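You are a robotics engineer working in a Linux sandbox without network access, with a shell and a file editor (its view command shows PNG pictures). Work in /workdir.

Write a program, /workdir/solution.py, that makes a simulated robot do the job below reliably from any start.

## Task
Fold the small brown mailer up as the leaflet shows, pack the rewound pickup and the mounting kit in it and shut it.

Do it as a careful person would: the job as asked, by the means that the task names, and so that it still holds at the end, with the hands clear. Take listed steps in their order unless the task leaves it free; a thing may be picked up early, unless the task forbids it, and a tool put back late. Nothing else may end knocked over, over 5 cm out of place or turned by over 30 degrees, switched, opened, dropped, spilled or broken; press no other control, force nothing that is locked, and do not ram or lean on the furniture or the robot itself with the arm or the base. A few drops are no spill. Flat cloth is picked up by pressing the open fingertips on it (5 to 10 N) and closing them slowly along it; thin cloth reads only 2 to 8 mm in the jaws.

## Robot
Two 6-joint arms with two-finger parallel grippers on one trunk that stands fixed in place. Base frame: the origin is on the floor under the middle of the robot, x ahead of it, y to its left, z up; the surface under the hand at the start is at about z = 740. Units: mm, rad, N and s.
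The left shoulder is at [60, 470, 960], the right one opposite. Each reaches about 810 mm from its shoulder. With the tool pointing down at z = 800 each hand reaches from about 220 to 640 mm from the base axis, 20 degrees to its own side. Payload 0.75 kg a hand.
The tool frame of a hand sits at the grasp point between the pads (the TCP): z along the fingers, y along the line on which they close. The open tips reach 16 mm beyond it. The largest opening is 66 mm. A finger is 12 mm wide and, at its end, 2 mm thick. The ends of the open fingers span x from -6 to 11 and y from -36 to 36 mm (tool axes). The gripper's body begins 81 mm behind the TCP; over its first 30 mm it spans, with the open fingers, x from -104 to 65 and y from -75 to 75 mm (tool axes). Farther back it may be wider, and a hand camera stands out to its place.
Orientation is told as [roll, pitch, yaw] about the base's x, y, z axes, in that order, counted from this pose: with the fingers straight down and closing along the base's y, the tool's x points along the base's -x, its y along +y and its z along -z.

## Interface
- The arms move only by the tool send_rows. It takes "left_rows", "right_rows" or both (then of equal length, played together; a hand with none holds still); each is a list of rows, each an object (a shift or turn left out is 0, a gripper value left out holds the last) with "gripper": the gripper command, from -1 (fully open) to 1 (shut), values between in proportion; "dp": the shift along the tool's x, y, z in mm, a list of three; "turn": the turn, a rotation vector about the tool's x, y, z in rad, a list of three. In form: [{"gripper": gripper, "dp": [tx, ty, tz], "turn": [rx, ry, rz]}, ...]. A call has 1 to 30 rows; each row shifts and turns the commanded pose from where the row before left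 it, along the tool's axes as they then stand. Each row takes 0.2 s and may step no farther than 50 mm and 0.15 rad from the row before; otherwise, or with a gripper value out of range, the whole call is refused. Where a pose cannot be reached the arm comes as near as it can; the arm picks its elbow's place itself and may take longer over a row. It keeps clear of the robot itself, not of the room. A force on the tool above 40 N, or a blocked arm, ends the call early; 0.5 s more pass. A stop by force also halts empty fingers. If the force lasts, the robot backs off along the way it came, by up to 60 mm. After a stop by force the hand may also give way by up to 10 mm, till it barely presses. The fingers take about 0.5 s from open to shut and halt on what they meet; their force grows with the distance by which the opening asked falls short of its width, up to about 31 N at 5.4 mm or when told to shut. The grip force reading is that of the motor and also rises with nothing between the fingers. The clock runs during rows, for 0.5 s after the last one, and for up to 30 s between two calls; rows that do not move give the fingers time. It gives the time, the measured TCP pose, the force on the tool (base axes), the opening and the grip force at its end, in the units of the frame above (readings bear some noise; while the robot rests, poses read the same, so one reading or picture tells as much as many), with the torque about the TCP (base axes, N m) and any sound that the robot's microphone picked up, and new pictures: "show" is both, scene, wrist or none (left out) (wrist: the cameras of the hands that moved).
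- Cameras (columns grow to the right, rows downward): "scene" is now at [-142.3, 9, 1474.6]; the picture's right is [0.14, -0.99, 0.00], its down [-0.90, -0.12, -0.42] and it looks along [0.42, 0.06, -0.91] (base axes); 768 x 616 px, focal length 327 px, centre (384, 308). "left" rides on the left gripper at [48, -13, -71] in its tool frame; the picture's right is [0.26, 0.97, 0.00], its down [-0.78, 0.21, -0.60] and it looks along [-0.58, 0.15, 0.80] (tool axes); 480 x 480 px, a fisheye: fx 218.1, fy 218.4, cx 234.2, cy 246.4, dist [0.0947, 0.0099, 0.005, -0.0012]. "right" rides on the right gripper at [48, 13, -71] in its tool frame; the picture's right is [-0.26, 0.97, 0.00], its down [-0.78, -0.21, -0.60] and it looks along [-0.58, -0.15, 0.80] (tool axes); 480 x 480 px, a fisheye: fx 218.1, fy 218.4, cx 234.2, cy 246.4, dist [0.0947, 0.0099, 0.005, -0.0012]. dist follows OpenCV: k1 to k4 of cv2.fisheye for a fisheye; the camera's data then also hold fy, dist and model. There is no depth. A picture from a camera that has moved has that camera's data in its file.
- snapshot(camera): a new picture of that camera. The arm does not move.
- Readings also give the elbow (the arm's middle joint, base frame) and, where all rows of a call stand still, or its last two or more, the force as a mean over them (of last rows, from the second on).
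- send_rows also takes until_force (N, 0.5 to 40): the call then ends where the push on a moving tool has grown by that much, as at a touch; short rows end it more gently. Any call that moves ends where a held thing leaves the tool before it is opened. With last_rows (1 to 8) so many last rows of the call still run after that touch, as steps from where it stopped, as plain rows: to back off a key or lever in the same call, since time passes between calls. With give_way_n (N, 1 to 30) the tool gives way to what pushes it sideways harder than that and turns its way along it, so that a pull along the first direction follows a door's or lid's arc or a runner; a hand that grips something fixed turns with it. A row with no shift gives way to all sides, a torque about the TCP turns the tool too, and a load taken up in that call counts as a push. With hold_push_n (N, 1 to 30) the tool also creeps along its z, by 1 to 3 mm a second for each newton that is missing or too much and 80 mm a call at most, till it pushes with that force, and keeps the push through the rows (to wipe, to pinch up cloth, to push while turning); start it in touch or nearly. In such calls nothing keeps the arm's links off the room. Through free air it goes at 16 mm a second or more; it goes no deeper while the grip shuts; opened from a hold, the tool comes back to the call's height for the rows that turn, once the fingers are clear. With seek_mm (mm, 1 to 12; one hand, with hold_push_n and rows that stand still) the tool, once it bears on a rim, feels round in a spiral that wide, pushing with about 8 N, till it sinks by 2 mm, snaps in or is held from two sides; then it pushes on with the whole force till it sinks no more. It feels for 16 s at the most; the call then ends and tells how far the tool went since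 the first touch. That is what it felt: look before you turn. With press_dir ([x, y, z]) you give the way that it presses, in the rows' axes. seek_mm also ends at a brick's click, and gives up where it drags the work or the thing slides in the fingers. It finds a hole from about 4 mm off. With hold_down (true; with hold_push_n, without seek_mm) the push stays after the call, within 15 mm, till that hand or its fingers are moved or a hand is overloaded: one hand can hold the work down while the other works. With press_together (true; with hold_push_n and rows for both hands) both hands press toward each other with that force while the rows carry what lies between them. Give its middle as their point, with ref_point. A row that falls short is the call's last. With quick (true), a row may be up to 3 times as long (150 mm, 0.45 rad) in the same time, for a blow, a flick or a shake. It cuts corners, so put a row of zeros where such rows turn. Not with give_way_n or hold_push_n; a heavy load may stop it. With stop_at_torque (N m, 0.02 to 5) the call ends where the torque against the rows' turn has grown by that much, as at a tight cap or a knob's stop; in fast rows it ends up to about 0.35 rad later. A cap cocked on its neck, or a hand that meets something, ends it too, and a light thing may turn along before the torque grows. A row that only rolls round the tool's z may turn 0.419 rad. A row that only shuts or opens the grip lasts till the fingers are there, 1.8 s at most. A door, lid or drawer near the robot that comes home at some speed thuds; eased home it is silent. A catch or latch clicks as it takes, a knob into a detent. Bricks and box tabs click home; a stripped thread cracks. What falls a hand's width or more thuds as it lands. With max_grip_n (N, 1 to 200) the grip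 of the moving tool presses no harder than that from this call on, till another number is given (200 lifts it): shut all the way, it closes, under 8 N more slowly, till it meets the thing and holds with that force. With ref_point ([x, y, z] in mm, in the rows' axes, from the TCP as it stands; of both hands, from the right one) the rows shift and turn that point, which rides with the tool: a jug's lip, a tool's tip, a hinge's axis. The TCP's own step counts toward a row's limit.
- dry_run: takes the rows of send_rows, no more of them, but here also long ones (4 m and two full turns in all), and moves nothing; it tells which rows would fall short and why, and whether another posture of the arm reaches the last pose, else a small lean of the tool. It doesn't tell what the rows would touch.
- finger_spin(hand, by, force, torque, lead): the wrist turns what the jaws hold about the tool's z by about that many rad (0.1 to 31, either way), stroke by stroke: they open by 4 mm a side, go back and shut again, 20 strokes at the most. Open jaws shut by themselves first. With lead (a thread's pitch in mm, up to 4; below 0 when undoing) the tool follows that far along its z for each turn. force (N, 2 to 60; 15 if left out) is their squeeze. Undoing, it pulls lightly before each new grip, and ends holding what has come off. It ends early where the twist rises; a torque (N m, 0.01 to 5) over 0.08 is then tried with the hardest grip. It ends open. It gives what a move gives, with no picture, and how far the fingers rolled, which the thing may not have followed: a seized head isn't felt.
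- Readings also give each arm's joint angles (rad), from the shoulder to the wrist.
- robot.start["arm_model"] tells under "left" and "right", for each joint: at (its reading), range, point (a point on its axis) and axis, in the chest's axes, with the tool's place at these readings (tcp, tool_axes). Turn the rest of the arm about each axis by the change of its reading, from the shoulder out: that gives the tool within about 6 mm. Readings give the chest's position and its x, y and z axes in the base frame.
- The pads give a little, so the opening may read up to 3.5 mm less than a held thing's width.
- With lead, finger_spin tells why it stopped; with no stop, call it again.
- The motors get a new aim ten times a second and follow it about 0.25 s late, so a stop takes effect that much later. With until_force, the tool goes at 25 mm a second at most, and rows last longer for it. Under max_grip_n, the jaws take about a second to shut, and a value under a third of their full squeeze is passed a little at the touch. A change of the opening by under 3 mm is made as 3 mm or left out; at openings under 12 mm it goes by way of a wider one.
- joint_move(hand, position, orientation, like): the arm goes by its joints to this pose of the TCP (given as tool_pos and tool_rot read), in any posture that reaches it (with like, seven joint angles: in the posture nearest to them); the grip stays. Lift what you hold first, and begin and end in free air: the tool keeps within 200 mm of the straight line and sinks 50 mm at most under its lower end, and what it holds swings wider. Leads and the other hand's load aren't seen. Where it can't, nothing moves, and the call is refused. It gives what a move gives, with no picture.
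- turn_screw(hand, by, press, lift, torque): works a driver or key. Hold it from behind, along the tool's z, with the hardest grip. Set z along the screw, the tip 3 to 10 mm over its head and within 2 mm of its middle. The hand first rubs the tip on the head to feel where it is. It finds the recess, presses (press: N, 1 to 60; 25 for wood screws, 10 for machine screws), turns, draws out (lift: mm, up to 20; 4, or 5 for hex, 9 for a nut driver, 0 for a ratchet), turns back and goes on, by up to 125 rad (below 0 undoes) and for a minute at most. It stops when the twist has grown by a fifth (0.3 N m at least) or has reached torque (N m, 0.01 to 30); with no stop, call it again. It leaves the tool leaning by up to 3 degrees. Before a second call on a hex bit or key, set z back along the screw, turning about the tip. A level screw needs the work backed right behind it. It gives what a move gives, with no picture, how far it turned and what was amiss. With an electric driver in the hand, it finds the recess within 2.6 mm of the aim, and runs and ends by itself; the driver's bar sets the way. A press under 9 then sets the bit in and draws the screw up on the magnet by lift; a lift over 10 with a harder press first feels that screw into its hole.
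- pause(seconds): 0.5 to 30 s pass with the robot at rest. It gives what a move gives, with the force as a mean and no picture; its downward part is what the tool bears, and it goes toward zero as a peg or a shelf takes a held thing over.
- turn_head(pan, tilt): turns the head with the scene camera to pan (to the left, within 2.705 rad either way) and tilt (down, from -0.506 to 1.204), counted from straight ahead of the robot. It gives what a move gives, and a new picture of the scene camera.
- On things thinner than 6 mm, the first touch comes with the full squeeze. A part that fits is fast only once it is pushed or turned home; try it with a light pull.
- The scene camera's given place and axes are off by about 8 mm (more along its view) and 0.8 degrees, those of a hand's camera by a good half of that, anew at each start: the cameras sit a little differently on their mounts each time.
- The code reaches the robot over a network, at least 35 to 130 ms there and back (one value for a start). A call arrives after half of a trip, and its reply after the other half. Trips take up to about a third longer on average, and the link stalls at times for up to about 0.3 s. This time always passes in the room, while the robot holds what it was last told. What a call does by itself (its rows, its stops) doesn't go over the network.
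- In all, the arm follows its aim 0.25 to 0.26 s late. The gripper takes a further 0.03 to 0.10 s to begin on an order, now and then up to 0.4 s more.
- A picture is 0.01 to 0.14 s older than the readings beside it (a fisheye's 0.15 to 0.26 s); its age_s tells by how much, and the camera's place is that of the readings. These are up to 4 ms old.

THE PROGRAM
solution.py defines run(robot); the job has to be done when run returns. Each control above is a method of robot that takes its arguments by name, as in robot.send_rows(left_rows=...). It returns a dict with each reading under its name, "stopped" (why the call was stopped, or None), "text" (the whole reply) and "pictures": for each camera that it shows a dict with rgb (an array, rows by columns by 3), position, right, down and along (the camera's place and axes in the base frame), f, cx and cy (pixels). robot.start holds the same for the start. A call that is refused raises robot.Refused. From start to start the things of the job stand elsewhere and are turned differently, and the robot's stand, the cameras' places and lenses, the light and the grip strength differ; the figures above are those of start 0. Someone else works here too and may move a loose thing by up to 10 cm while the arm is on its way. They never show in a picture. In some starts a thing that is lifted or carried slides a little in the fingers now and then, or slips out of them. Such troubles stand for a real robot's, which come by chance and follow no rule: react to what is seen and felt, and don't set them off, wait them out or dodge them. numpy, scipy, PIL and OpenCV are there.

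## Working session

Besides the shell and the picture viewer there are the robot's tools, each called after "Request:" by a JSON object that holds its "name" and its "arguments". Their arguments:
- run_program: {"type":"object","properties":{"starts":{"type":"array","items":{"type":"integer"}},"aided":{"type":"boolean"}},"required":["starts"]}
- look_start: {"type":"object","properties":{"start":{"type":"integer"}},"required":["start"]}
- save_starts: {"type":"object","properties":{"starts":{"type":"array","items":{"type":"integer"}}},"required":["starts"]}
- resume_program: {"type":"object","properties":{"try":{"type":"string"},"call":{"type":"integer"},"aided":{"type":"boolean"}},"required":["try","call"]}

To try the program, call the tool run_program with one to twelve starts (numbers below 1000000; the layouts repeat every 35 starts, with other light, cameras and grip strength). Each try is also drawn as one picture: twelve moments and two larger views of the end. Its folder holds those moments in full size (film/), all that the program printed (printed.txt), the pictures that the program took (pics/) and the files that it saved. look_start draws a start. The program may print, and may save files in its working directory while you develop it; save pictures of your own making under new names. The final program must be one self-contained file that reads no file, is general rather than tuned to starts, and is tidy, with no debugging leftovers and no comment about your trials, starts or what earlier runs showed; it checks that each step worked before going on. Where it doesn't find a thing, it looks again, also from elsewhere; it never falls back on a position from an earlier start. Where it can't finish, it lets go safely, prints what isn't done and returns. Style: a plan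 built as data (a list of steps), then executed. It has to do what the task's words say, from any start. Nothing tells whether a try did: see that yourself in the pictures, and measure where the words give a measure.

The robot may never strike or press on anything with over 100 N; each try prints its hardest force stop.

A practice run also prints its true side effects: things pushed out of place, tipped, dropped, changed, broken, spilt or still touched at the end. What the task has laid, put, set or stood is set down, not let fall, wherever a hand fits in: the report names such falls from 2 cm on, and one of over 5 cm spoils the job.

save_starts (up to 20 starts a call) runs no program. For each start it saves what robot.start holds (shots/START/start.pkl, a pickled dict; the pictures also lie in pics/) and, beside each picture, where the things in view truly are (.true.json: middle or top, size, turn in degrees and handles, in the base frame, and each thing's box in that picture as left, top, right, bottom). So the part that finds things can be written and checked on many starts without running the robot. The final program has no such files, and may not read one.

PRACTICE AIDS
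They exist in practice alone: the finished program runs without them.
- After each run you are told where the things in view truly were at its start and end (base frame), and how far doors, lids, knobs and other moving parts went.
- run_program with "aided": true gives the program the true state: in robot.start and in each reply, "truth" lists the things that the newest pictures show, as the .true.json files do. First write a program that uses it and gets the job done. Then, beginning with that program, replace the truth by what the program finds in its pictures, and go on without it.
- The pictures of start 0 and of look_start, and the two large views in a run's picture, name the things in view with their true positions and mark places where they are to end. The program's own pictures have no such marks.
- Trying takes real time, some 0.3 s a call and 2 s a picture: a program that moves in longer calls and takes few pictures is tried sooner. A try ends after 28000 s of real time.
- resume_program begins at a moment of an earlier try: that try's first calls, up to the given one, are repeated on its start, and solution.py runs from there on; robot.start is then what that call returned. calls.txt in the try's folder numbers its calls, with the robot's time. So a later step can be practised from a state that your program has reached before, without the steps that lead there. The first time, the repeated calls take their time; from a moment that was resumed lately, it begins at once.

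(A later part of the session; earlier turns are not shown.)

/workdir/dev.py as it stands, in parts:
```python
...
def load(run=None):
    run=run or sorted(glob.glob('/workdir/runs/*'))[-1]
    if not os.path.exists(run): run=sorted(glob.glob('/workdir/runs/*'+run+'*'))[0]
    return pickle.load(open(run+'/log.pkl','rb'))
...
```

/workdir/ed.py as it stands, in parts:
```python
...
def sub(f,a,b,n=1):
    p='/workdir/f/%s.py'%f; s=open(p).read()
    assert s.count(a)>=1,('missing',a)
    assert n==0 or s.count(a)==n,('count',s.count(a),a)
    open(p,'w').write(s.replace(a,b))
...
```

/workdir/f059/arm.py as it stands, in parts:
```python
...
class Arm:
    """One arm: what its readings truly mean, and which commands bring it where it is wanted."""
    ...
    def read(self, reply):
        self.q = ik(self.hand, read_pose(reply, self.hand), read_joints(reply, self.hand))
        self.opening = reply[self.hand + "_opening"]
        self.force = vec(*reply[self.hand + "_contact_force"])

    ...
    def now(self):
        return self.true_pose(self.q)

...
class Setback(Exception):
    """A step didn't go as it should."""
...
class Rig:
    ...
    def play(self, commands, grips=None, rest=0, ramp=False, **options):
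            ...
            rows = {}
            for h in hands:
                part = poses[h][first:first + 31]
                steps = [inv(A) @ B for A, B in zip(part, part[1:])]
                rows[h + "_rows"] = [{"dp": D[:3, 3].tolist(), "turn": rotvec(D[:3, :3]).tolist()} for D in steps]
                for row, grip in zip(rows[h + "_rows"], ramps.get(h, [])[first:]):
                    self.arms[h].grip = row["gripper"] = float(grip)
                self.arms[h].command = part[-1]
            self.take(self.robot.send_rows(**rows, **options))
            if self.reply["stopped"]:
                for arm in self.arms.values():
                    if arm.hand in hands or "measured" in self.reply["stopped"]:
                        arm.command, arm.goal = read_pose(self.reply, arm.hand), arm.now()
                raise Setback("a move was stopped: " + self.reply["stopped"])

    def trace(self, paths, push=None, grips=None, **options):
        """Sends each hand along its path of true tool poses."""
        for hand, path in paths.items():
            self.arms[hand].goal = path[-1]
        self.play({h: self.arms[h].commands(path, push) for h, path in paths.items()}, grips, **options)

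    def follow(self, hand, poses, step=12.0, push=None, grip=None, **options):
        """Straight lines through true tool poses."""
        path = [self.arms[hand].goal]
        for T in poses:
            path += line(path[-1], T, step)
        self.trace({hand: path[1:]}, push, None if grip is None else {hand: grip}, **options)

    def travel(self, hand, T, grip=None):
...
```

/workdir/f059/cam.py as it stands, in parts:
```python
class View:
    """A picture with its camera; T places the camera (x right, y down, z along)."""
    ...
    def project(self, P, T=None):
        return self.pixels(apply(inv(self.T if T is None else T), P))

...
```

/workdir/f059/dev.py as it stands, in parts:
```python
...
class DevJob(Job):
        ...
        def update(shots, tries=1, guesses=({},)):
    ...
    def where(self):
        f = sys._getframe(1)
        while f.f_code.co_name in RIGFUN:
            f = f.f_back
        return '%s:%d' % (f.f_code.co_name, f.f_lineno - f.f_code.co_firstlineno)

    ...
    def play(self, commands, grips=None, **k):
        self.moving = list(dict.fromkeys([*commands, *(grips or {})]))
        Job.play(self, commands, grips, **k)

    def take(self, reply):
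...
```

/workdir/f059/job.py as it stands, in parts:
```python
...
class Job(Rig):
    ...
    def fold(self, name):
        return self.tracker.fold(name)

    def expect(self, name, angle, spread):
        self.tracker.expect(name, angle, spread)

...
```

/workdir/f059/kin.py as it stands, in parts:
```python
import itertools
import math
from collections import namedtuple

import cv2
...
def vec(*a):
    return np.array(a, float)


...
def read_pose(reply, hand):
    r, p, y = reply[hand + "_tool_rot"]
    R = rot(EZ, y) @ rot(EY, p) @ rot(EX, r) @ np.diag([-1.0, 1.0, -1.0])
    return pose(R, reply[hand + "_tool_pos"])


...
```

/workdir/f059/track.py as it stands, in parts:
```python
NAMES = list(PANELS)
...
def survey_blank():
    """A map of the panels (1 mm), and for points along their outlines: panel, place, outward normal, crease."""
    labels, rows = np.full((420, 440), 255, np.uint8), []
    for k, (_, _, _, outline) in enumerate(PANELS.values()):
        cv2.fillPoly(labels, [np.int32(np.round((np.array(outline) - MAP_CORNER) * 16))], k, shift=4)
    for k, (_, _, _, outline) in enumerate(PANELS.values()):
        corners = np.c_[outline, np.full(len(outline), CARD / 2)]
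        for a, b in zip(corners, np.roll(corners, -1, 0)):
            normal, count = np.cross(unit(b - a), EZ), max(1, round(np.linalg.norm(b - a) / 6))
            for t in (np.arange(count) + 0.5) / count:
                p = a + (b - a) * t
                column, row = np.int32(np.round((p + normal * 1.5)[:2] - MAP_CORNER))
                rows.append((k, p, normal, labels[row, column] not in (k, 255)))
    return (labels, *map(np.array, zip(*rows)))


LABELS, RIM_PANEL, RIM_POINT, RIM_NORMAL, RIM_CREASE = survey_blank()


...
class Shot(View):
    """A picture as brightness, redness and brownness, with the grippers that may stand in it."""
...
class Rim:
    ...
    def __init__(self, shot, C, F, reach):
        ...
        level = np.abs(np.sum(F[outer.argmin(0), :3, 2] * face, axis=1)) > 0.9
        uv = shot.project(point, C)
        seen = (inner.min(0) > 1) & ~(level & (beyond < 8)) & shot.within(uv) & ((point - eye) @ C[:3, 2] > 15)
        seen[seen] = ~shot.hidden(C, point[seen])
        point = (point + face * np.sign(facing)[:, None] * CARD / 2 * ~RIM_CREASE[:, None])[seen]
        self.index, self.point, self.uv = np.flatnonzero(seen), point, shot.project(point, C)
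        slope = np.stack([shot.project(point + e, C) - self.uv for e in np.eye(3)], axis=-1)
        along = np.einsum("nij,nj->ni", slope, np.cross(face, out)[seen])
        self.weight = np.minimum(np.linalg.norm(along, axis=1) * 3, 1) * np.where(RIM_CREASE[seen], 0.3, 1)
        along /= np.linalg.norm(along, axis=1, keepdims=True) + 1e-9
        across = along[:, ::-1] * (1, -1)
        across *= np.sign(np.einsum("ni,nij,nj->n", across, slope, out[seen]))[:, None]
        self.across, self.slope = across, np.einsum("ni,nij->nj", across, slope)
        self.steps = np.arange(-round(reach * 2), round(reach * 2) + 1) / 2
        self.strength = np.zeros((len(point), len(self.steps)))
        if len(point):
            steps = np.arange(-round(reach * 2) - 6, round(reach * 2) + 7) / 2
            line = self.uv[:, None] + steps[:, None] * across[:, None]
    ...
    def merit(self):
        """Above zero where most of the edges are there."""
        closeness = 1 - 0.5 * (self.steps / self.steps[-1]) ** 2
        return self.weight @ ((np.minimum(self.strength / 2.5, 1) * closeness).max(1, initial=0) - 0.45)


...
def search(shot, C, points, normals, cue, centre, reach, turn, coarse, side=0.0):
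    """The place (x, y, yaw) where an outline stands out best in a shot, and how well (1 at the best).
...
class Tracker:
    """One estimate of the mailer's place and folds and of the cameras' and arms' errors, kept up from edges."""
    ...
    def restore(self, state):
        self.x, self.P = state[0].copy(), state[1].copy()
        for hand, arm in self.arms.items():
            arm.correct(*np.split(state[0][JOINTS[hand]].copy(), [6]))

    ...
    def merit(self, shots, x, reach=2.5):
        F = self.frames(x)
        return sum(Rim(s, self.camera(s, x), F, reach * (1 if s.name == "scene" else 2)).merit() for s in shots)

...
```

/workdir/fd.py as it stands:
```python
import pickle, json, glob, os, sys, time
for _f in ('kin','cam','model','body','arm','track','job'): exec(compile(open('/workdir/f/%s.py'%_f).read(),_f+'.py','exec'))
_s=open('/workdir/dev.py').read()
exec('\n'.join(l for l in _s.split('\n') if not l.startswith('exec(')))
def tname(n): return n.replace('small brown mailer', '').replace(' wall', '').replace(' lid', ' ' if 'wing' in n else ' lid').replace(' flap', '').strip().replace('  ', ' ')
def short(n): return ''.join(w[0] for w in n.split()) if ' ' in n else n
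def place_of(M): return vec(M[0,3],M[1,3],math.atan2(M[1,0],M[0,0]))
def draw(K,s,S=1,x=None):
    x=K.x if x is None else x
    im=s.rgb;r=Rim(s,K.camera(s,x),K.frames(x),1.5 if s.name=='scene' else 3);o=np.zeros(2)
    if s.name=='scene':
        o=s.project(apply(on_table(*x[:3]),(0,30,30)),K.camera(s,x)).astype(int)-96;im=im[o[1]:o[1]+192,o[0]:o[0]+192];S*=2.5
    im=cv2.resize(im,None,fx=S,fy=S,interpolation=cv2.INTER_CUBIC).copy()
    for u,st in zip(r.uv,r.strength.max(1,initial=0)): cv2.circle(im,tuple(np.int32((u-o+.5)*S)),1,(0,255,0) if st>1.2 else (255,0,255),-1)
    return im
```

View /workdir/runs/059_start53/film.png

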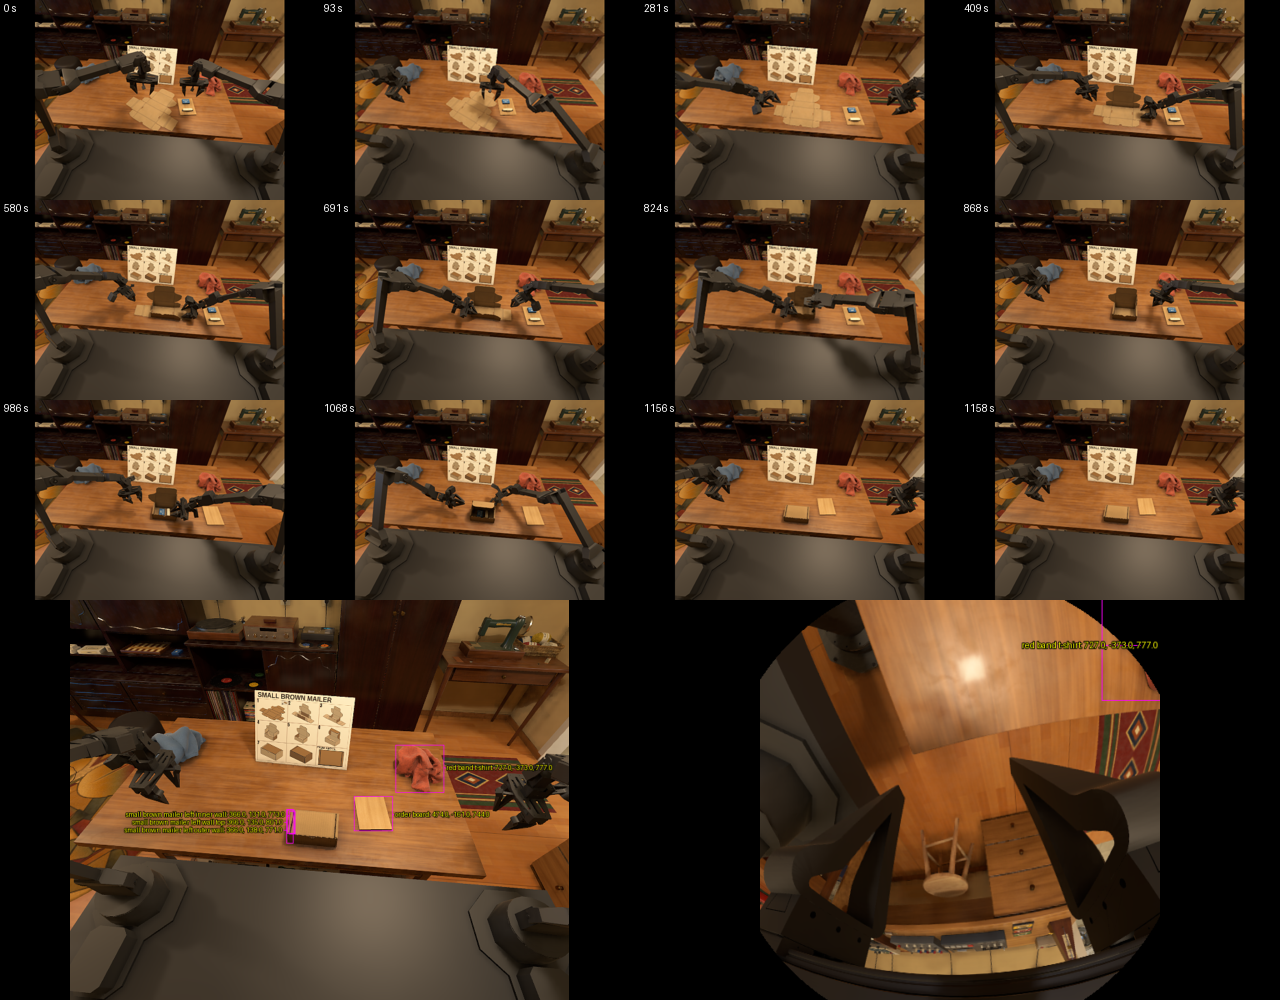

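```bash
cd /workdir; awk '/^-- 26 /,0' runs/059_start67/out.txt | cut -c1-200 | head -120; cat runs/059_start67/printed.txt | tail -40 | cut -c1-250
```

```text
-- 26 shut the lid from call 573 t 1047.3
  574 shut_lid:17 r at 193 37 106 err -1 1 -2 F 4 -14 4 op 0 | | 373 14 -91 
  575 shut_lid:19 r at 23 56 35 err -0 1 -3 F -14 22 -10 op 0 | | 372 15 -91 
L 578 shut_lid:20 sl share 0.93 off -0.9 -2.3 0.5° li 101/97~5 ri 101/94~4 lw 100/93~2
  579 shut_lid:23 l at -104 -11 177 err 1 -0 -0 F -2 -0 -6 op 41 | | 372 15 -92 
  580 shut_lid:24 l at 24 -7 177 err -1 2 -0 F -17 -12 -4 op 41 | | 372 15 -92 
  581 shut_lid:29 l at 27 -8 154 err 2 2 1 F 2 2 7 op 41 | tuck=58 | 372 15 -92 
  582 shut_lid:29 l at 28 -22 124 err 3 -1 1 F -6 -7 4 op 41 | lid=41 tuck=79 | 372 14 -92 
  583 shut_lid:29 l at 28 -22 112 err 4 -3 4 F 5 1 7 op 41 | lid=46 tuck=93 | 372 14 -91 
  584 shut_lid:29 l at 29 -18 102 err 5 -2 4 F -15 -14 3 op 41 | lid=49 tuck=109 | 372 13 -90 
  585 shut_lid:29 l at 29 -19 93 err 5 -2 6 F 3 1 9 op 41 | lid=55 tuck=114 | 373 13 -90 
  586 shut_lid:29 l at 30 -21 86 err 6 -2 8 F 3 -2 13 op 41 | lid=62 | 373 13 -90 
  587 shut_lid:29 l at 29 -26 82 err 4 6 8 F 18 11 0 op 42 | lid=67 tuck=107 | 372 15 -91 
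  588 shut_lid:30 l at 27 -35 68 err 1 4 1 F -6 -2 4 op 61 | lid=79 tuck=99 | 363 17 -91 
  589 shut_lid:31 l at 28 -36 59 err 2 4 4 F 3 3 7 op 61 | lid=88 tuck=91 | 362 16 -91 
  590 shut_lid:32 l at 28 -36 56 err -1 -1 -3 F -15 -10 9 op 61 | lid=92 tuck=88 | 362 17 -91 
  592 shut_lid:34 l at 28 -37 125 err 1 2 -1 F -3 -2 -8 op 61 | | 362 16 -91 
  593 ready:5 l at -187 -0 122 err 3 1 2 F 8 12 -3 op 61 | | 362 16 -91 
  594 let_go:13 r at 195 46 105 err -1 2 -3 F -6 15 -8 op 0 | | 362 17 -91 
  595 ready:5 r at 190 -2 118 err -1 1 -2 F -9 12 -2 op 0 | | 362 17 -91 
L 599 shut_lid:39 slr share 0.95 off -1.1 -1.5 -0.2° lt 86/82~5 li 102/97~5 ri 101/94~4 lw 99/93~3
-- 27 make room for the board from call 599 t 1102.2
  600 park:3 l at -462 -37 190 err 1 3 -0 F 0 12 -0 op 66 | | 362 16 -91 
  601 clear_boards_place:9 r at 113 -1 68 err -1 1 -2 F 8 -7 4 op 60 | | 362 16 -91 
  602 clear_boards_place:10 r at 99 -1 23 err 0 1 -2 F 9 -7 7 op 60 | | 362 16 -91 
  603 clear_boards_place:11 r at -51 -0 22 err 1 1 -3 F 15 -11 5 op 60 | | 362 16 -91 
  604 clear_boards_place:12 r at 27 -0 106 err -1 2 -4 F -13 10 -7 op 60 | | 362 16 -91 
L 607 clear_boards_place:14 sr share 0.93 off -139.7 -0.7 -0.5° lt 86/82~5 li 102/97~5 ri 101/94~4 tuck 73/88~1
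-- 28 slide the board back from call 607 t 1123.7
  608 park:3 r at 495 -20 189 err -2 4 -1 F -0 12 -1 op 66 | | 362 16 -91 
S 610 find:5 board scene fit 0.85 at 399 -349 -6 off 1 1 0 age 0
  611 shift_board:17 r at 366 44 53 err 1 1 -2 F 4 -12 4 op 66 | | 362 16 -91 
  612 slide:2 r at 364 44 15 err -1 0 -3 F 0 2 6 op 66 | | 362 16 -91 
  613 slide:3 r at 364 46 13 err -1 3 8 F 2 -10 29 op 64 | | 362 16 -91 
!! 614 slide:5 stopped in row 3 (right hand): the force on the tool passed its limit at 41 N (the readings are from after the stop); th []
  614 slide:5 r at 358 49 13 err 290 65 7 F -5 6 -2 op 66 | | 362 16 -91 
XX 614 a move was stopped: stopped in row 3 (right hand): the force on the tool passed its limit at 41 N (the readings are from after the stop); the commanded pose is now the measured one
  620 stand_down:8 r at 362 49 13 err 3 0 0 F -2 3 -7 op 66 | | 362 16 -91 
  621 stand_down:9 r at 363 49 14 err 4 0 0 F -2 6 -7 op 66 | | 362 16 -91 
  622 stand_down:10 r at 378 58 107 err 5 3 5 F 0 -2 -9 op 66 | | 362 16 -91 
  624 park:3 r at 497 -24 190 err -0 0 -0 F -0 13 -1 op 66 | | 362 16 -91 
S 626 find:5 board scene fit 0.84 at 404 -344 -6 off 0 2 -0 age 0
  627 shift_board:17 r at 360 48 55 err 0 -0 -0 F 3 -13 4 op 66 | | 362 16 -91 
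  628 slide:2 r at 361 47 18 err 1 -1 -0 F -0 1 5 op 66 | | 362 16 -91 
  629 slide:3 r at 359 51 13 err -0 3 8 F 7 -15 22 op 64 | | 362 16 -91 
  630 slide:5 r at 71 -5 12 err 3 11 6 F 18 -8 18 op 66 | | 362 16 -91 
  631 slide:6 r at 74 -12 76 err 0 2 -2 F 1 -2 -8 op 66 | | 362 16 -91 
  632 park:3 r at 496 -22 190 err -1 1 0 F -0 13 -2 op 66 | | 362 16 -91 
S 634 find:5 board scene fit 0.76 at 352 -53 -3 off 1 1 -0 age 3
-- 29 take the hands away from call 634 t 1174.0
L 636 stand_clear:3 s share 0.93 off -139.7 -0.3 -0.4° lt 86/82~5 li 102/97~6
-- END 638 t 1177.1 kit -22 6 11 0 kup 25 4 11 0
```

```bash
cd /workdir; cat > t3.py <<'E'
import pickle,glob,numpy as np,sys
exec(open('fd.py').read())
for run in sorted(glob.glob('runs/05[789]_*')):
    try: log=pickle.load(open(run+'/log.pkl','rb'))
    except Exception as e: print(run,e); continue
    last={}
    out=[]
    for d in log:
        if 'truth' not in d or d['kind']=='update': continue
        for n,t in d['truth'].items():
            if n in ('mounting kit','rewound pickup','order board','') or 'now' not in t:
                c=np.array(t['centre'][:2])
                if n in last and np.linalg.norm(c-last[n][0])>12 and t['call']!=last[n][1]:
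                    w=d.get('where','')
                    if not w.startswith(('slide','station','carry','clear_b')):
                        out.append('%s s%d c%d(%d) %s d%.0f'%(n[-6:] or 'box',d['step'],d['n'],last[n][1],w,np.linalg.norm(c-last[n][0])))
                last[n]=(c,t['call'])
    print(run,'; '.join(out)[:700])
E
python3 t3.py
```

```text
Traceback (most recent call last):
  File "/workdir/t3.py", line 12, in <module>
    c=np.array(t['centre'][:2])
               ~^^^^^^^^^^
KeyError: 'centre'
```

```bash
cd /workdir; sed -i "s/if n in ('mounting kit'/if 'centre' in t and (n in ('mounting kit'/; s/or 'now' not in t:/or 'now' not in t):/" t3.py; python3 t3.py
```

```text
runs/057_start12 pickup s20 c445(444) roll_side:11 d16; pickup s20 c446(445) roll_side:14 d35
runs/057_start17 ng kit s20 c483(482) roll_side:14 d38; box s20 c580(579) hold_front:14 d14
runs/057_start7 pickup s20 c490(489) roll_side:11 d12; pickup s20 c491(490) roll_side:14 d16
runs/058_start17 ng kit s22 c508(507) pack:8 d207; ng kit s22 c509(508) pack:9 d157
runs/059_start36 
runs/059_start38 
runs/059_start40 
runs/059_start44 
runs/059_start46 
runs/059_start53 
runs/059_start57 
runs/059_start61 
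runs/059_start62 
runs/059_start67 
```

```bash
cd /workdir; cat > e1.py <<'E'
exec(open('/workdir/ed.py').read())
sub('kin','import math\n','import math\nimport re\n')
sub('arm','''            self.take(self.robot.send_rows(**rows, **options))
            if self.reply["stopped"]:
                for arm in self.arms.values():
                    if arm.hand in hands or "measured" in self.reply["stopped"]:
                        arm.command, arm.goal = read_pose(self.reply, arm.hand), arm.now()
                raise Setback("a move was stopped: " + self.reply["stopped"])
''','''            self.take(self.robot.send_rows(**rows, **options))
            stop = self.reply["stopped"]
            if not stop:
                continue
            for arm in self.arms.values():
                if arm.hand in hands or "measured" in stop:
                    arm.command = read_pose(self.reply, arm.hand)
            slip = re.search(r"row (\\d+).*left the tool", stop)
            if not slip:
                for arm in self.arms.values():
                    arm.goal = arm.now()
                raise Setback("a move was stopped: " + stop)
            done = first + max(int(slip[1]), 1)
            if done < len(poses[hands[0]]) - 1 or not rest:
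                for h in grips:
                    self.arms[h].grip = ramps[h][min(done, moving) - 1]
                rest_of = {h: poses[h][done + 1:] or poses[h][-1:] for h in hands}
                self.play(rest_of, grips, 0, ramp, **options)
            return
''')
E
cat ed.py; grep -n "left the tool" runs/0*/out.txt | cut -c1-220 | head -20
```

```text
import sys
def sub(f,a,b,n=1):
    p='/workdir/f/%s.py'%f; s=open(p).read()
    assert s.count(a)>=1,('missing',a)
    assert n==0 or s.count(a)==n,('count',s.count(a),a)
    open(p,'w').write(s.replace(a,b))
def func(f,name,new):
    import re
    p='/workdir/f/%s.py'%f; s=open(p).read()
    m=re.search(r'^( *)def %s\('%name,s,re.M); assert m,name
    ind=m.group(1); e=re.compile(r'\n+(?=^ {0,%d}\S)'%len(ind),re.M).search(s,m.end())
    end=e.start() if e else len(s.rstrip('\n'))
    open(p,'w').write(s[:m.start()]+new.strip('\n')+s[end:])
runs/052_start7/out.txt:24:   !! 347 stopped in row 3 (left hand): the held thing left the tool; the commanded pose is now the  []
runs/053_start7/out.txt:16:   !! 347 stopped in row 3 (left hand): the held thing left the tool; the commanded pose is now the  []
runs/058_start17/out.txt:128:!! 529 grasp:23 stopped in row 3 (right hand): the held thing left the tool; the commanded pose is now the measured one []
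runs/058_start17/out.txt:130:XX 529 a move was stopped: stopped in row 3 (right hand): the held thing left the tool; the commanded pose is now the measured one
runs/058_start17/out.txt:145:!! 555 grasp:23 stopped in row 3 (right hand): the held thing left the tool; the commanded pose is now the measured one []
runs/058_start17/out.txt:147:XX 555 a move was stopped: stopped in row 3 (right hand): the held thing left the tool; the commanded pose is now the measured one
runs/059_start57/out.txt:429:!! 559 shut_lid:29 stopped in row 4 (left hand): the held thing left the tool; the commanded pose is now the measured one []
runs/059_start57/out.txt:431:XX 559 a move was stopped: stopped in row 4 (left hand): the held thing left the tool; the commanded pose is now the measured one
runs/060_start36/out.txt:23:!! 392 work_side:2 stopped in row 1 (left hand): the held thing left the tool; the commanded pose is now the measured one ['heard: click']
runs/060_start36/out.txt:25:XX 392 a move was stopped: stopped in row 1 (left hand): the held thing left the tool; the commanded pose is now the measured one
```

```bash
cd /workdir; cat > t4.py <<'E'
import pickle,glob,numpy as np,sys
exec(open('fd.py').read())
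for run,n in (('060_start36',392),('059_start57',559)):
    log=pickle.load(open('runs/'+run+'/log.pkl','rb'))
    for d in log:
        if d['kind']=='move' and n-2<=d['n']<=n+8:
            print(d['n'],d['where'],d['right_tool_pos'],d['right_contact_force'],d['right_opening'])
E
python3 t4.py; awk '/^-- 26 /,0' runs/059_start57/out.txt | cut -c1-200 | head -50
```

```text
390 work_side:2 [407.5, -65.6, 768.4] [-0.6, -1.0, 19.0] 29.6
391 work_side:2 [407.3, -65.7, 768.4] [0.2, -0.2, 20.3] 29.6
392 work_side:2 [407.4, -65.5, 768.7] [-3.6, -1.4, 2.7] 29.6
393 run:12 [407.4, -65.5, 768.9] [-2.8, -1.6, 1.5] 29.6
397 stand_down:8 [407.4, -65.6, 769.0] [-2.1, -0.6, 1.4] 29.6
398 stand_down:9 [407.5, -65.6, 769.0] [-0.9, -1.1, 0.6] 29.6
399 stand_down:10 [407.6, -65.6, 769.0] [-1.2, -0.1, 1.0] 29.6
400 stand_down:11 [407.5, -65.6, 768.9] [-0.5, -0.8, 0.3] 29.6
557 shut_lid:29 [429.5, -18.3, 787.9] [8.0, 4.1, -6.3] 0.0
558 shut_lid:29 [429.9, -18.6, 788.2] [8.3, 4.4, -6.9] 0.0
559 shut_lid:29 [428.4, -17.5, 788.7] [-9.4, -5.3, 2.3] 0.0
560 run:12 [428.6, -17.4, 788.9] [-9.2, -5.2, 1.6] 0.0
564 stand_down:8 [428.7, -17.3, 789.0] [-8.4, -5.0, 2.2] 0.0
565 stand_down:9 [428.8, -17.3, 789.1] [-7.5, -4.0, 2.7] 0.0
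566 stand_down:10 [429.0, -17.0, 789.3] [-5.3, -3.8, 2.1] 0.0
567 stand_down:11 [429.1, -16.9, 789.3] [-5.0, -3.2, 0.9] 0.0
-- 26 shut the lid from call 545 t 1012.3
  546 shut_lid:17 r at 191 39 104 err -3 -1 -4 F 2 -13 4 op 0 | | 367 18 -91 
  547 shut_lid:19 r at 23 57 35 err -1 -1 -3 F -11 18 -10 op 0 | | 366 18 -91 
L 550 shut_lid:20 sl share 0.91 off 0.3 -0.5 0.4° lt 80/84~5 rfe 85/89~3 lw 101/91~2 lid 23/27~2
  551 shut_lid:23 l at -104 -11 175 err -0 -0 -1 F -1 2 -6 op 41 | | 366 18 -92 
  552 shut_lid:24 l at 28 -9 175 err 2 -1 -1 F -15 -11 -3 op 41 | | 366 18 -92 
  553 shut_lid:29 l at 27 -9 152 err 0 -1 1 F 2 2 7 op 41 | tuck=58 | 366 18 -92 
  554 shut_lid:29 l at 27 -21 126 err 1 -3 3 F 2 1 7 op 41 | lid=40 tuck=75 | 366 17 -92 
  555 shut_lid:29 l at 28 -23 111 err 3 -5 3 F -5 -5 6 op 41 | lid=47 tuck=89 | 366 17 -91 
  556 shut_lid:29 l at 29 -18 102 err 4 -4 4 F -9 -10 5 op 41 | lid=51 tuck=104 | 367 16 -90 
  557 shut_lid:29 l at 29 -21 92 err 4 -5 6 F 3 -1 10 op 42 | lid=58 tuck=107 | 367 16 -90 
  558 shut_lid:29 l at 29 -23 84 err 4 -5 6 F 2 -4 11 op 42 | lid=66 | 367 16 -90 
!! 559 shut_lid:29 stopped in row 4 (left hand): the held thing left the tool; the commanded pose is now the measured one []
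  559 shut_lid:29 l at 29 -26 80 err 1 2 6 F -6 -5 -1 op 40 | lid=71 tuck=103 | 364 19 -91 
XX 559 a move was stopped: stopped in row 4 (left hand): the held thing left the tool; the commanded pose is now the measured one
  564 stand_down:8 l at 29 -26 80 err 0 0 0 F 0 0 -7 op 40 | | 364 19 -91 
  565 stand_down:9 l at 29 -26 81 err 0 0 1 F 2 -1 -6 op 49 | | 364 19 -91 
  566 stand_down:10 l at 11 -34 178 err 1 2 11 F 0 -0 -8 op 49 | | 364 19 -91 
  568 let_go:13 r at 192 44 119 err -3 4 11 F -5 13 -8 op 0 | | 364 19 -91 
  570 ready:5 l at -188 -10 119 err -0 -1 -1 F 8 11 -4 op 49 | | 364 19 -91 
L 573 shut_lid:12 sl share 0.90 off 0.2 -1.0 0.1° lt 80/84~5 rfe 84/89~3 lw 101/91~3 lid 96/71~1 tuck 74/103~1
-- 27 make room for the board from call 573 t 1058.2
-- 28 slide the board back from call 573 t 1058.2
  574 park:3 r at 498 -26 190 err -1 -0 0 F 0 11 1 op 66 | | 364 19 -91 
S 576 find:5 board scene fit 0.83 at 405 -346 -36 off 3 2 1 age 0
  577 shift_board:17 r at 364 48 54 err -1 -0 -1 F 4 -10 3 op 66 | | 364 19 -91 
  578 slide:2 r at 365 46 18 err 1 -1 -0 F -1 2 6 op 66 | | 364 19 -91 
  579 slide:3 r at 363 51 15 err -1 4 10 F 5 -13 25 op 64 | | 364 19 -91 
  580 slide:5 r at 218 -3 15 err 2 14 9 F 14 -3 27 op 66 | | 364 19 -91 
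  581 slide:6 r at 220 -13 78 err -1 2 -0 F 1 -1 -9 op 66 | | 364 19 -91 
  582 park:3 r at 498 -26 190 err -1 -0 0 F -0 9 -2 op 66 | | 364 19 -91 
S 584 find:5 board scene fit 0.75 at 350 -198 -36 off 3 1 1 age 0
-- 29 take the hands away from call 584 t 1084.3
  585 park:3 l at -458 -42 190 err 3 0 0 F 1 13 -1 op 66 | | 364 19 -91 
L 587 stand_clear:3 s share 0.93 off 0.6 -0.7 0.3° lt 79/84~5 rfe 84/89~3 lw 101/91~3 lid 94/71~2 tuck 78/103~2
-- END 589 t 1090.5 kit -21 4 11 0 kup 24 6 11 0
```

```bash
cd /workdir; cat fd.py; ls runs/059_start57/film runs/059_start57/pics | tail -30
```

```text
import pickle, json, glob, os, sys, time
for _f in ('kin','cam','model','body','arm','track','job'): exec(compile(open('/workdir/f/%s.py'%_f).read(),_f+'.py','exec'))
_s=open('/workdir/dev.py').read()
exec('\n'.join(l for l in _s.split('\n') if not l.startswith('exec(')))
def tname(n): return n.replace('small brown mailer', '').replace(' wall', '').replace(' lid', ' ' if 'wing' in n else ' lid').replace(' flap', '').strip().replace('  ', ' ')
def short(n): return ''.join(w[0] for w in n.split()) if ' ' in n else n
def place_of(M): return vec(M[0,3],M[1,3],math.atan2(M[1,0],M[0,0]))
def draw(K,s,S=1,x=None):
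    x=K.x if x is None else x
    im=s.rgb;r=Rim(s,K.camera(s,x),K.frames(x),1.5 if s.name=='scene' else 3);o=np.zeros(2)
    if s.name=='scene':
        o=s.project(apply(on_table(*x[:3]),(0,30,30)),K.camera(s,x)).astype(int)-96;im=im[o[1]:o[1]+192,o[0]:o[0]+192];S*=2.5
    im=cv2.resize(im,None,fx=S,fy=S,interpolation=cv2.INTER_CUBIC).copy()
    for u,st in zip(r.uv,r.strength.max(1,initial=0)): cv2.circle(im,tuple(np.int32((u-o+.5)*S)),1,(0,255,0) if st>1.2 else (255,0,255),-1)
    return im
563_left.json
563_left.png
579_scene.json
579_scene.png
580_left.json
580_left.png
581_right.json
581_right.png
585_scene.json
585_scene.png
586_left.json
586_left.png
597_scene.json
597_scene.png
598_left.json
598_left.png
599_right.json
599_right.png
608_scene.json
608_scene.png
609_left.json
609_left.png
612_scene.json
612_scene.png
620_scene.json
620_scene.png
623_scene.json
623_scene.png
625_scene.json
625_scene.png
```

```bash
cd /workdir; cat > t5.py <<'E'
exec(open('fd.py').read())
run='059_start57'
log=pickle.load(open('runs/'+run+'/log.pkl','rb'))
ims=[]
for d in log:
    if d['kind']=='shot' and d['n']>=560 and d['n']<=576:
        im=d['pic']['rgb']
        print(d['n'],d['name'],{k:(d['truth'][k]['now'],d['truth'][k]['call']) for k in ('lid','tuck')})
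        if d['name']=='scene':
            v=View(d['pic']); o=v.project(vec(365,20,770)).astype(int)-60
            im=cv2.resize(im[o[1]:o[1]+120,o[0]:o[0]+120],(480,480),interpolation=cv2.INTER_CUBIC)
        ims.append(im)
ims=ims[:6]
cv2.imwrite('v/a.png',np.vstack([np.hstack(ims[:3]),np.hstack(ims[3:6])])[...,::-1])
E
python3 t5.py
```

```text
561 scene {'lid': (71.4, 561), 'tuck': (103.0, 561)}
562 left {'lid': (71.4, 562), 'tuck': (103.0, 562)}
563 right {'lid': (71.4, 563), 'tuck': (103.0, 563)}
572 scene {'lid': (71.3, 572), 'tuck': (103.0, 572)}
573 left {'lid': (71.3, 573), 'tuck': (103.0, 573)}
576 scene {'lid': (71.3, 576), 'tuck': (103.0, 576)}
```

View /workdir/v/a.png

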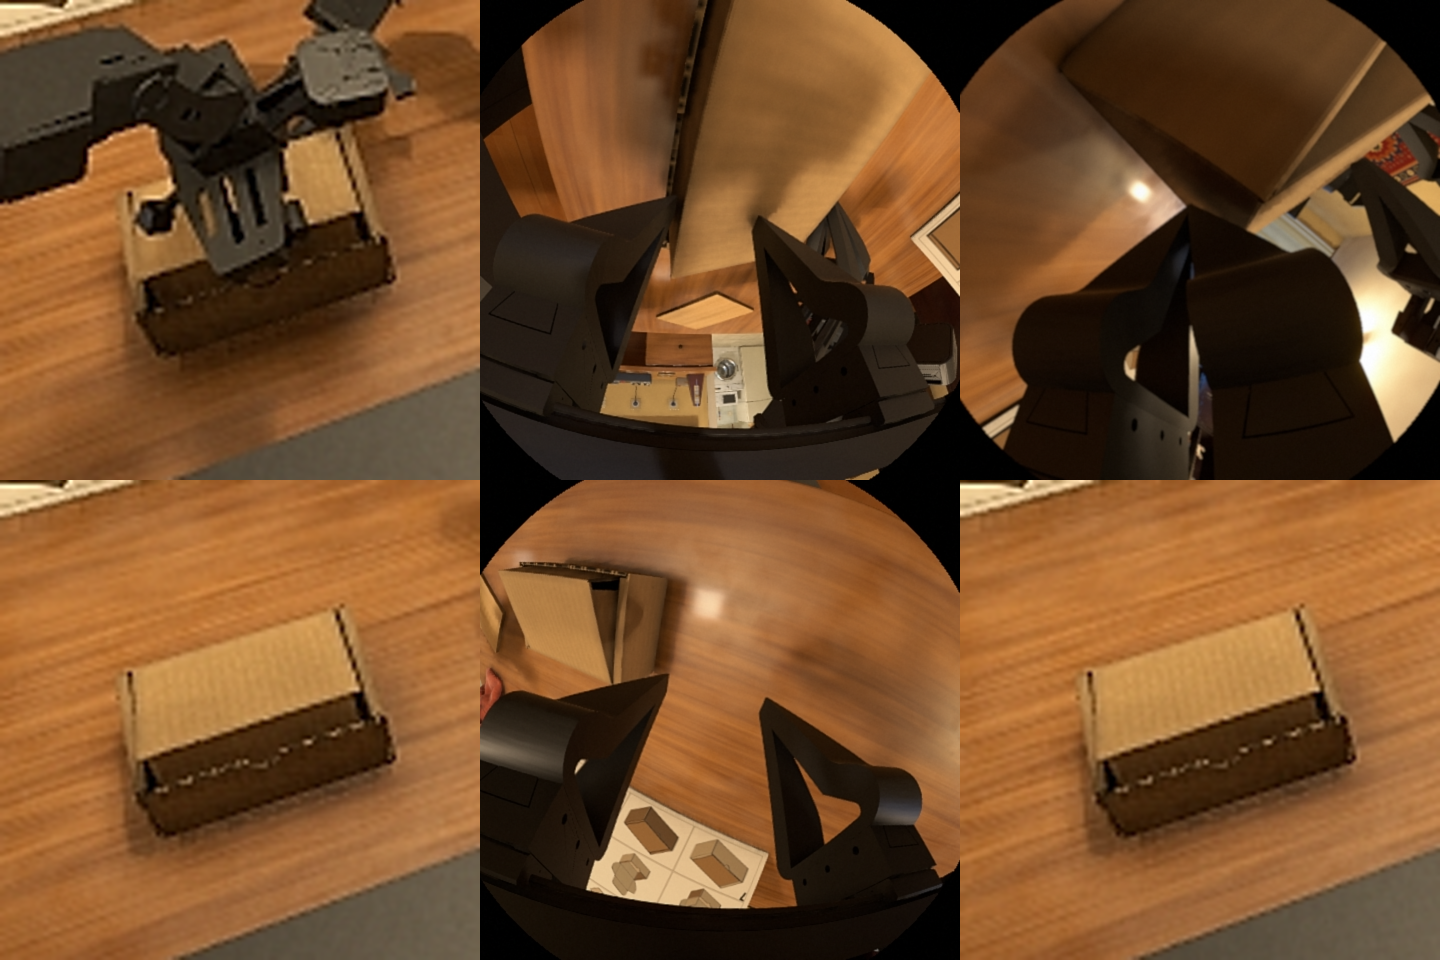

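```bash
cd /workdir; cat tr.py | head -50
```

```text
import pickle,glob,sys,math
L=pickle.load(open(sorted(glob.glob('/workdir/runs/*'+sys.argv[1]+'*'))[0]+'/log.pkl','rb'))
side=sys.argv[3] if len(sys.argv)>3 else 'left'
for d in L:
    if d.get('truth') and d['n']>=int(sys.argv[2]):
        t={x['name'][19:]:x.get('now') for x in d['truth']}
        try: a,b,c=t[side+' outer wall'],t[side+' wall top'],t[side+' inner wall']
        except KeyError: continue
        r=math.radians
        X=83.2+59.1*math.cos(r(a))+6.7*math.cos(r(a+b))+60*math.cos(r(a+b+c)); z=1.5+59.1*math.sin(r(a))+6.7*math.sin(r(a+b))+60*math.sin(r(a+b+c))
        print(d['n'],d.get(side+'_opening'),a,b,c,'tab X %.1f z %.1f'%(X,z),t.get(side+' front ear'),t.get(side+' back ear'),t.get('front wall'),t.get('back wall'))
```

```bash
cd /workdir; cat > rp.py <<'E'
exec(open('/workdir/fd.py').read())
import copy
def load(run): return pickle.load(open('/workdir/runs/'+run+'/log.pkl','rb'))
def mkarms(d):
    arms={}
    for h,a in d['arms'].items():
        arms[h]=Arm.__new__(Arm); arms[h].__dict__.update(copy.deepcopy(a))
    return arms
def setup(log,u):
    sh={d['n']:d for d in log if d['kind']=='shot'}
    ds=[sh[n] for n in u['shots']]
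    arms=mkarms(ds[0]); K=Tracker(arms)
    shots=[Shot(d['name'],d['pic'],arms) for d in ds]
    K.restore(u['prior'])
    return K,shots
def errs(K,u):
    return {n:K.fold(n)-t['now'] for n,t in u['truth'].items() if n in NAMES and 'now' in t and t['call']>u['n']-4}
if __name__=='__main__':
    tot=[]
    for run in sys.argv[2:]:
        log=load(run)
        for u in log:
            if u['kind']=='update' and u['step']>=int(sys.argv[1]):
                K,shots=setup(log,u)
                K.restore(u['post']); e0=errs(K,u); K.restore(u['prior'])
                s=K.update(shots,u['tries'],u['guesses']); e1=errs(K,u)
                for n in e0:
                    tot.append((e0[n],e1[n]))
                    if abs(e0[n]-e1[n])>4: print(run,u['n'],'step',u['step'],n,'true %.0f old %+.0f new %+.0f'%(u['truth'][n]['now'],e0[n],e1[n]),'share %.2f %.2f'%(u['share'],s))
    tot=np.abs(tot); print('n',len(tot),'mean',tot.mean(0),'>5',(tot>5).sum(0),'>10',(tot>10).sum(0))
E
python3 - <<'E'
exec(open('/workdir/ed.py').read())
sub('track','''        self.weight = np.minimum(np.linalg.norm(along, axis=1) * 3, 1) * np.where(RIM_CREASE[seen], 0.3, 1)
''','''        bend = 1 - np.sum(F[RIM_NEIGHBOUR, :3, 2] * face, axis=1)
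        clear = np.where(RIM_CREASE, np.clip(0.3 + bend, 0.3, 1), 1)
        self.weight = np.minimum(np.linalg.norm(along, axis=1) * 3, 1) * clear[seen]
''')
sub('track','rows.append((k, p, normal, labels[row, column] not in (k, 255)))','rows.append((k, p, normal, labels[row, column] if labels[row, column] < 255 else k))')
sub('track','LABELS, RIM_PANEL, RIM_POINT, RIM_NORMAL, RIM_CREASE = survey_blank()\n','LABELS, RIM_PANEL, RIM_POINT, RIM_NORMAL, RIM_NEIGHBOUR = survey_blank()\nRIM_CREASE = RIM_NEIGHBOUR != RIM_PANEL\n')
sub('track','panel, place, outward normal, crease.','panel, place, outward normal, neighbour.')
E
(time python3 rp.py 8 059_start57 059_start36 > /tmp/r1.txt 2>&1 &) ; time python3 rp.py 8 059_start67 059_start53 > /tmp/r2.txt 2>&1; sleep 5; cat /tmp/r1.txt /tmp/r2.txt
```

```text
059_start57 545 step 25 tuck true 51 old +2 new +6 share 0.92 0.93
059_start57 573 step 26 left top true 84 old -4 new +1 share 0.90 0.93
059_start57 573 step 26 lid true 71 old +25 new -0 share 0.90 0.93
059_start57 573 step 26 tuck true 103 old -29 new -45 share 0.90 0.93
059_start57 587 step 29 tuck true 103 old -25 new -31 share 0.93 0.94
059_start36 403 step 16 left inner true 73 old -16 new -9 share 0.96 0.97
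059_start36 403 step 16 left top true 32 old +17 new +10 share 0.96 0.97
059_start36 411 step 16 left inner true 73 old -14 new -9 share 0.96 0.96
059_start36 411 step 16 left top true 32 old +14 new +9 share 0.96 0.96
n 723 mean [1.22 1.25] >5 [28 32] >10 [17 12]
059_start67 554 step 24 right inner true 94 old +5 new +1 share 0.92 0.93
059_start67 573 step 25 tuck true 52 old +1 new +7 share 0.93 0.93
059_start53 602 step 26 left top true 84 old -3 new +4 share 0.94 0.97
n 928 mean [1.12 1.19] >5 [27 31] >10 [3 4]
real	1m58.012s
user	1m54.749s
sys	0m0.428s

real	2m8.079s
user	2m13.213s
sys	0m0.513s
```

```bash
cd /workdir; cat > t6.py <<'E'
exec(open('rp.py').read().split("if __name__")[0])
for run in ('059_start57','059_start67','059_start53'):
    log=load(run)
    for u in log:
        if u['kind']=='update' and u['step']>=25:
            K,shots=setup(log,u)
            K.expect('lid',65,28);K.expect('tuck',80,22)
            t0=time.time()
            s=K.update(shots,3,[dict(lid=l,tuck=t) for l,t in ((91,88),(70,103),(30,55))])
            print(run,u['n'],[x.name[0] for x in shots],'lid %.0f/%.0f tuck %.0f/%.0f'%(K.fold('lid'),u['truth']['lid']['now'],K.fold('tuck'),u['truth']['tuck']['now']),'%.2f %.1fs'%(s,time.time()-t0), end=' | ')
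            x=K.x.copy()
            for l,t in ((91,88),(86,92),(80,98),(71,103),(60,105)):
                x[3+NAMES.index('lid')]=l;x[3+NAMES.index('tuck')]=t
                print('%.0f'%K.merit(shots,x,1.5),end=' ')
            print()
E
python3 t6.py
```

```text
059_start57 545 ['s', 'l', 'r'] lid 25/27 tuck 58/51 0.93 6.9s | 228 249 226 201 182 
059_start57 550 ['s', 'l'] lid 21/27 tuck 60/51 0.92 4.6s | 178 158 159 167 128 
059_start57 573 ['s', 'l'] lid 71/71 tuck 121/103 0.97 4.2s | 243 264 247 314 198 
059_start57 587 ['s'] lid 74/71 tuck 113/103 0.95 2.4s | 153 134 134 163 119 
059_start67 573 ['s', 'l', 'r'] lid 26/26 tuck 59/52 0.93 5.3s | 252 262 243 210 213 
059_start67 578 ['s', 'l'] lid 20/26 tuck 61/52 0.94 4.5s | 192 171 163 149 146 
059_start67 599 ['s', 'l', 'r'] lid 91/92 tuck 72/88 0.97 6.2s | 285 238 186 164 162 
059_start67 607 ['s', 'r'] lid 91/92 tuck 73/88 0.95 4.3s | 234 203 144 129 126 
059_start67 636 ['s'] lid 94/92 tuck 83/88 0.97 2.4s | 151 123 106 111 112 
059_start53 576 ['s', 'l', 'r'] lid 25/25 tuck 58/53 0.93 6.7s | 247 244 234 225 218 
059_start53 581 ['s', 'l'] lid 21/25 tuck 59/53 0.93 5.2s | 179 186 161 166 164 
059_start53 602 ['s', 'l', 'r'] lid 90/92 tuck 70/88 0.97 6.8s | 281 235 179 156 165 
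059_start53 610 ['s', 'r'] lid 91/92 tuck 84/88 0.96 4.7s | 256 230 179 158 164 
059_start53 623 ['s'] lid 93/92 tuck 83/88 0.97 2.1s | 154 132 116 118 128 
```

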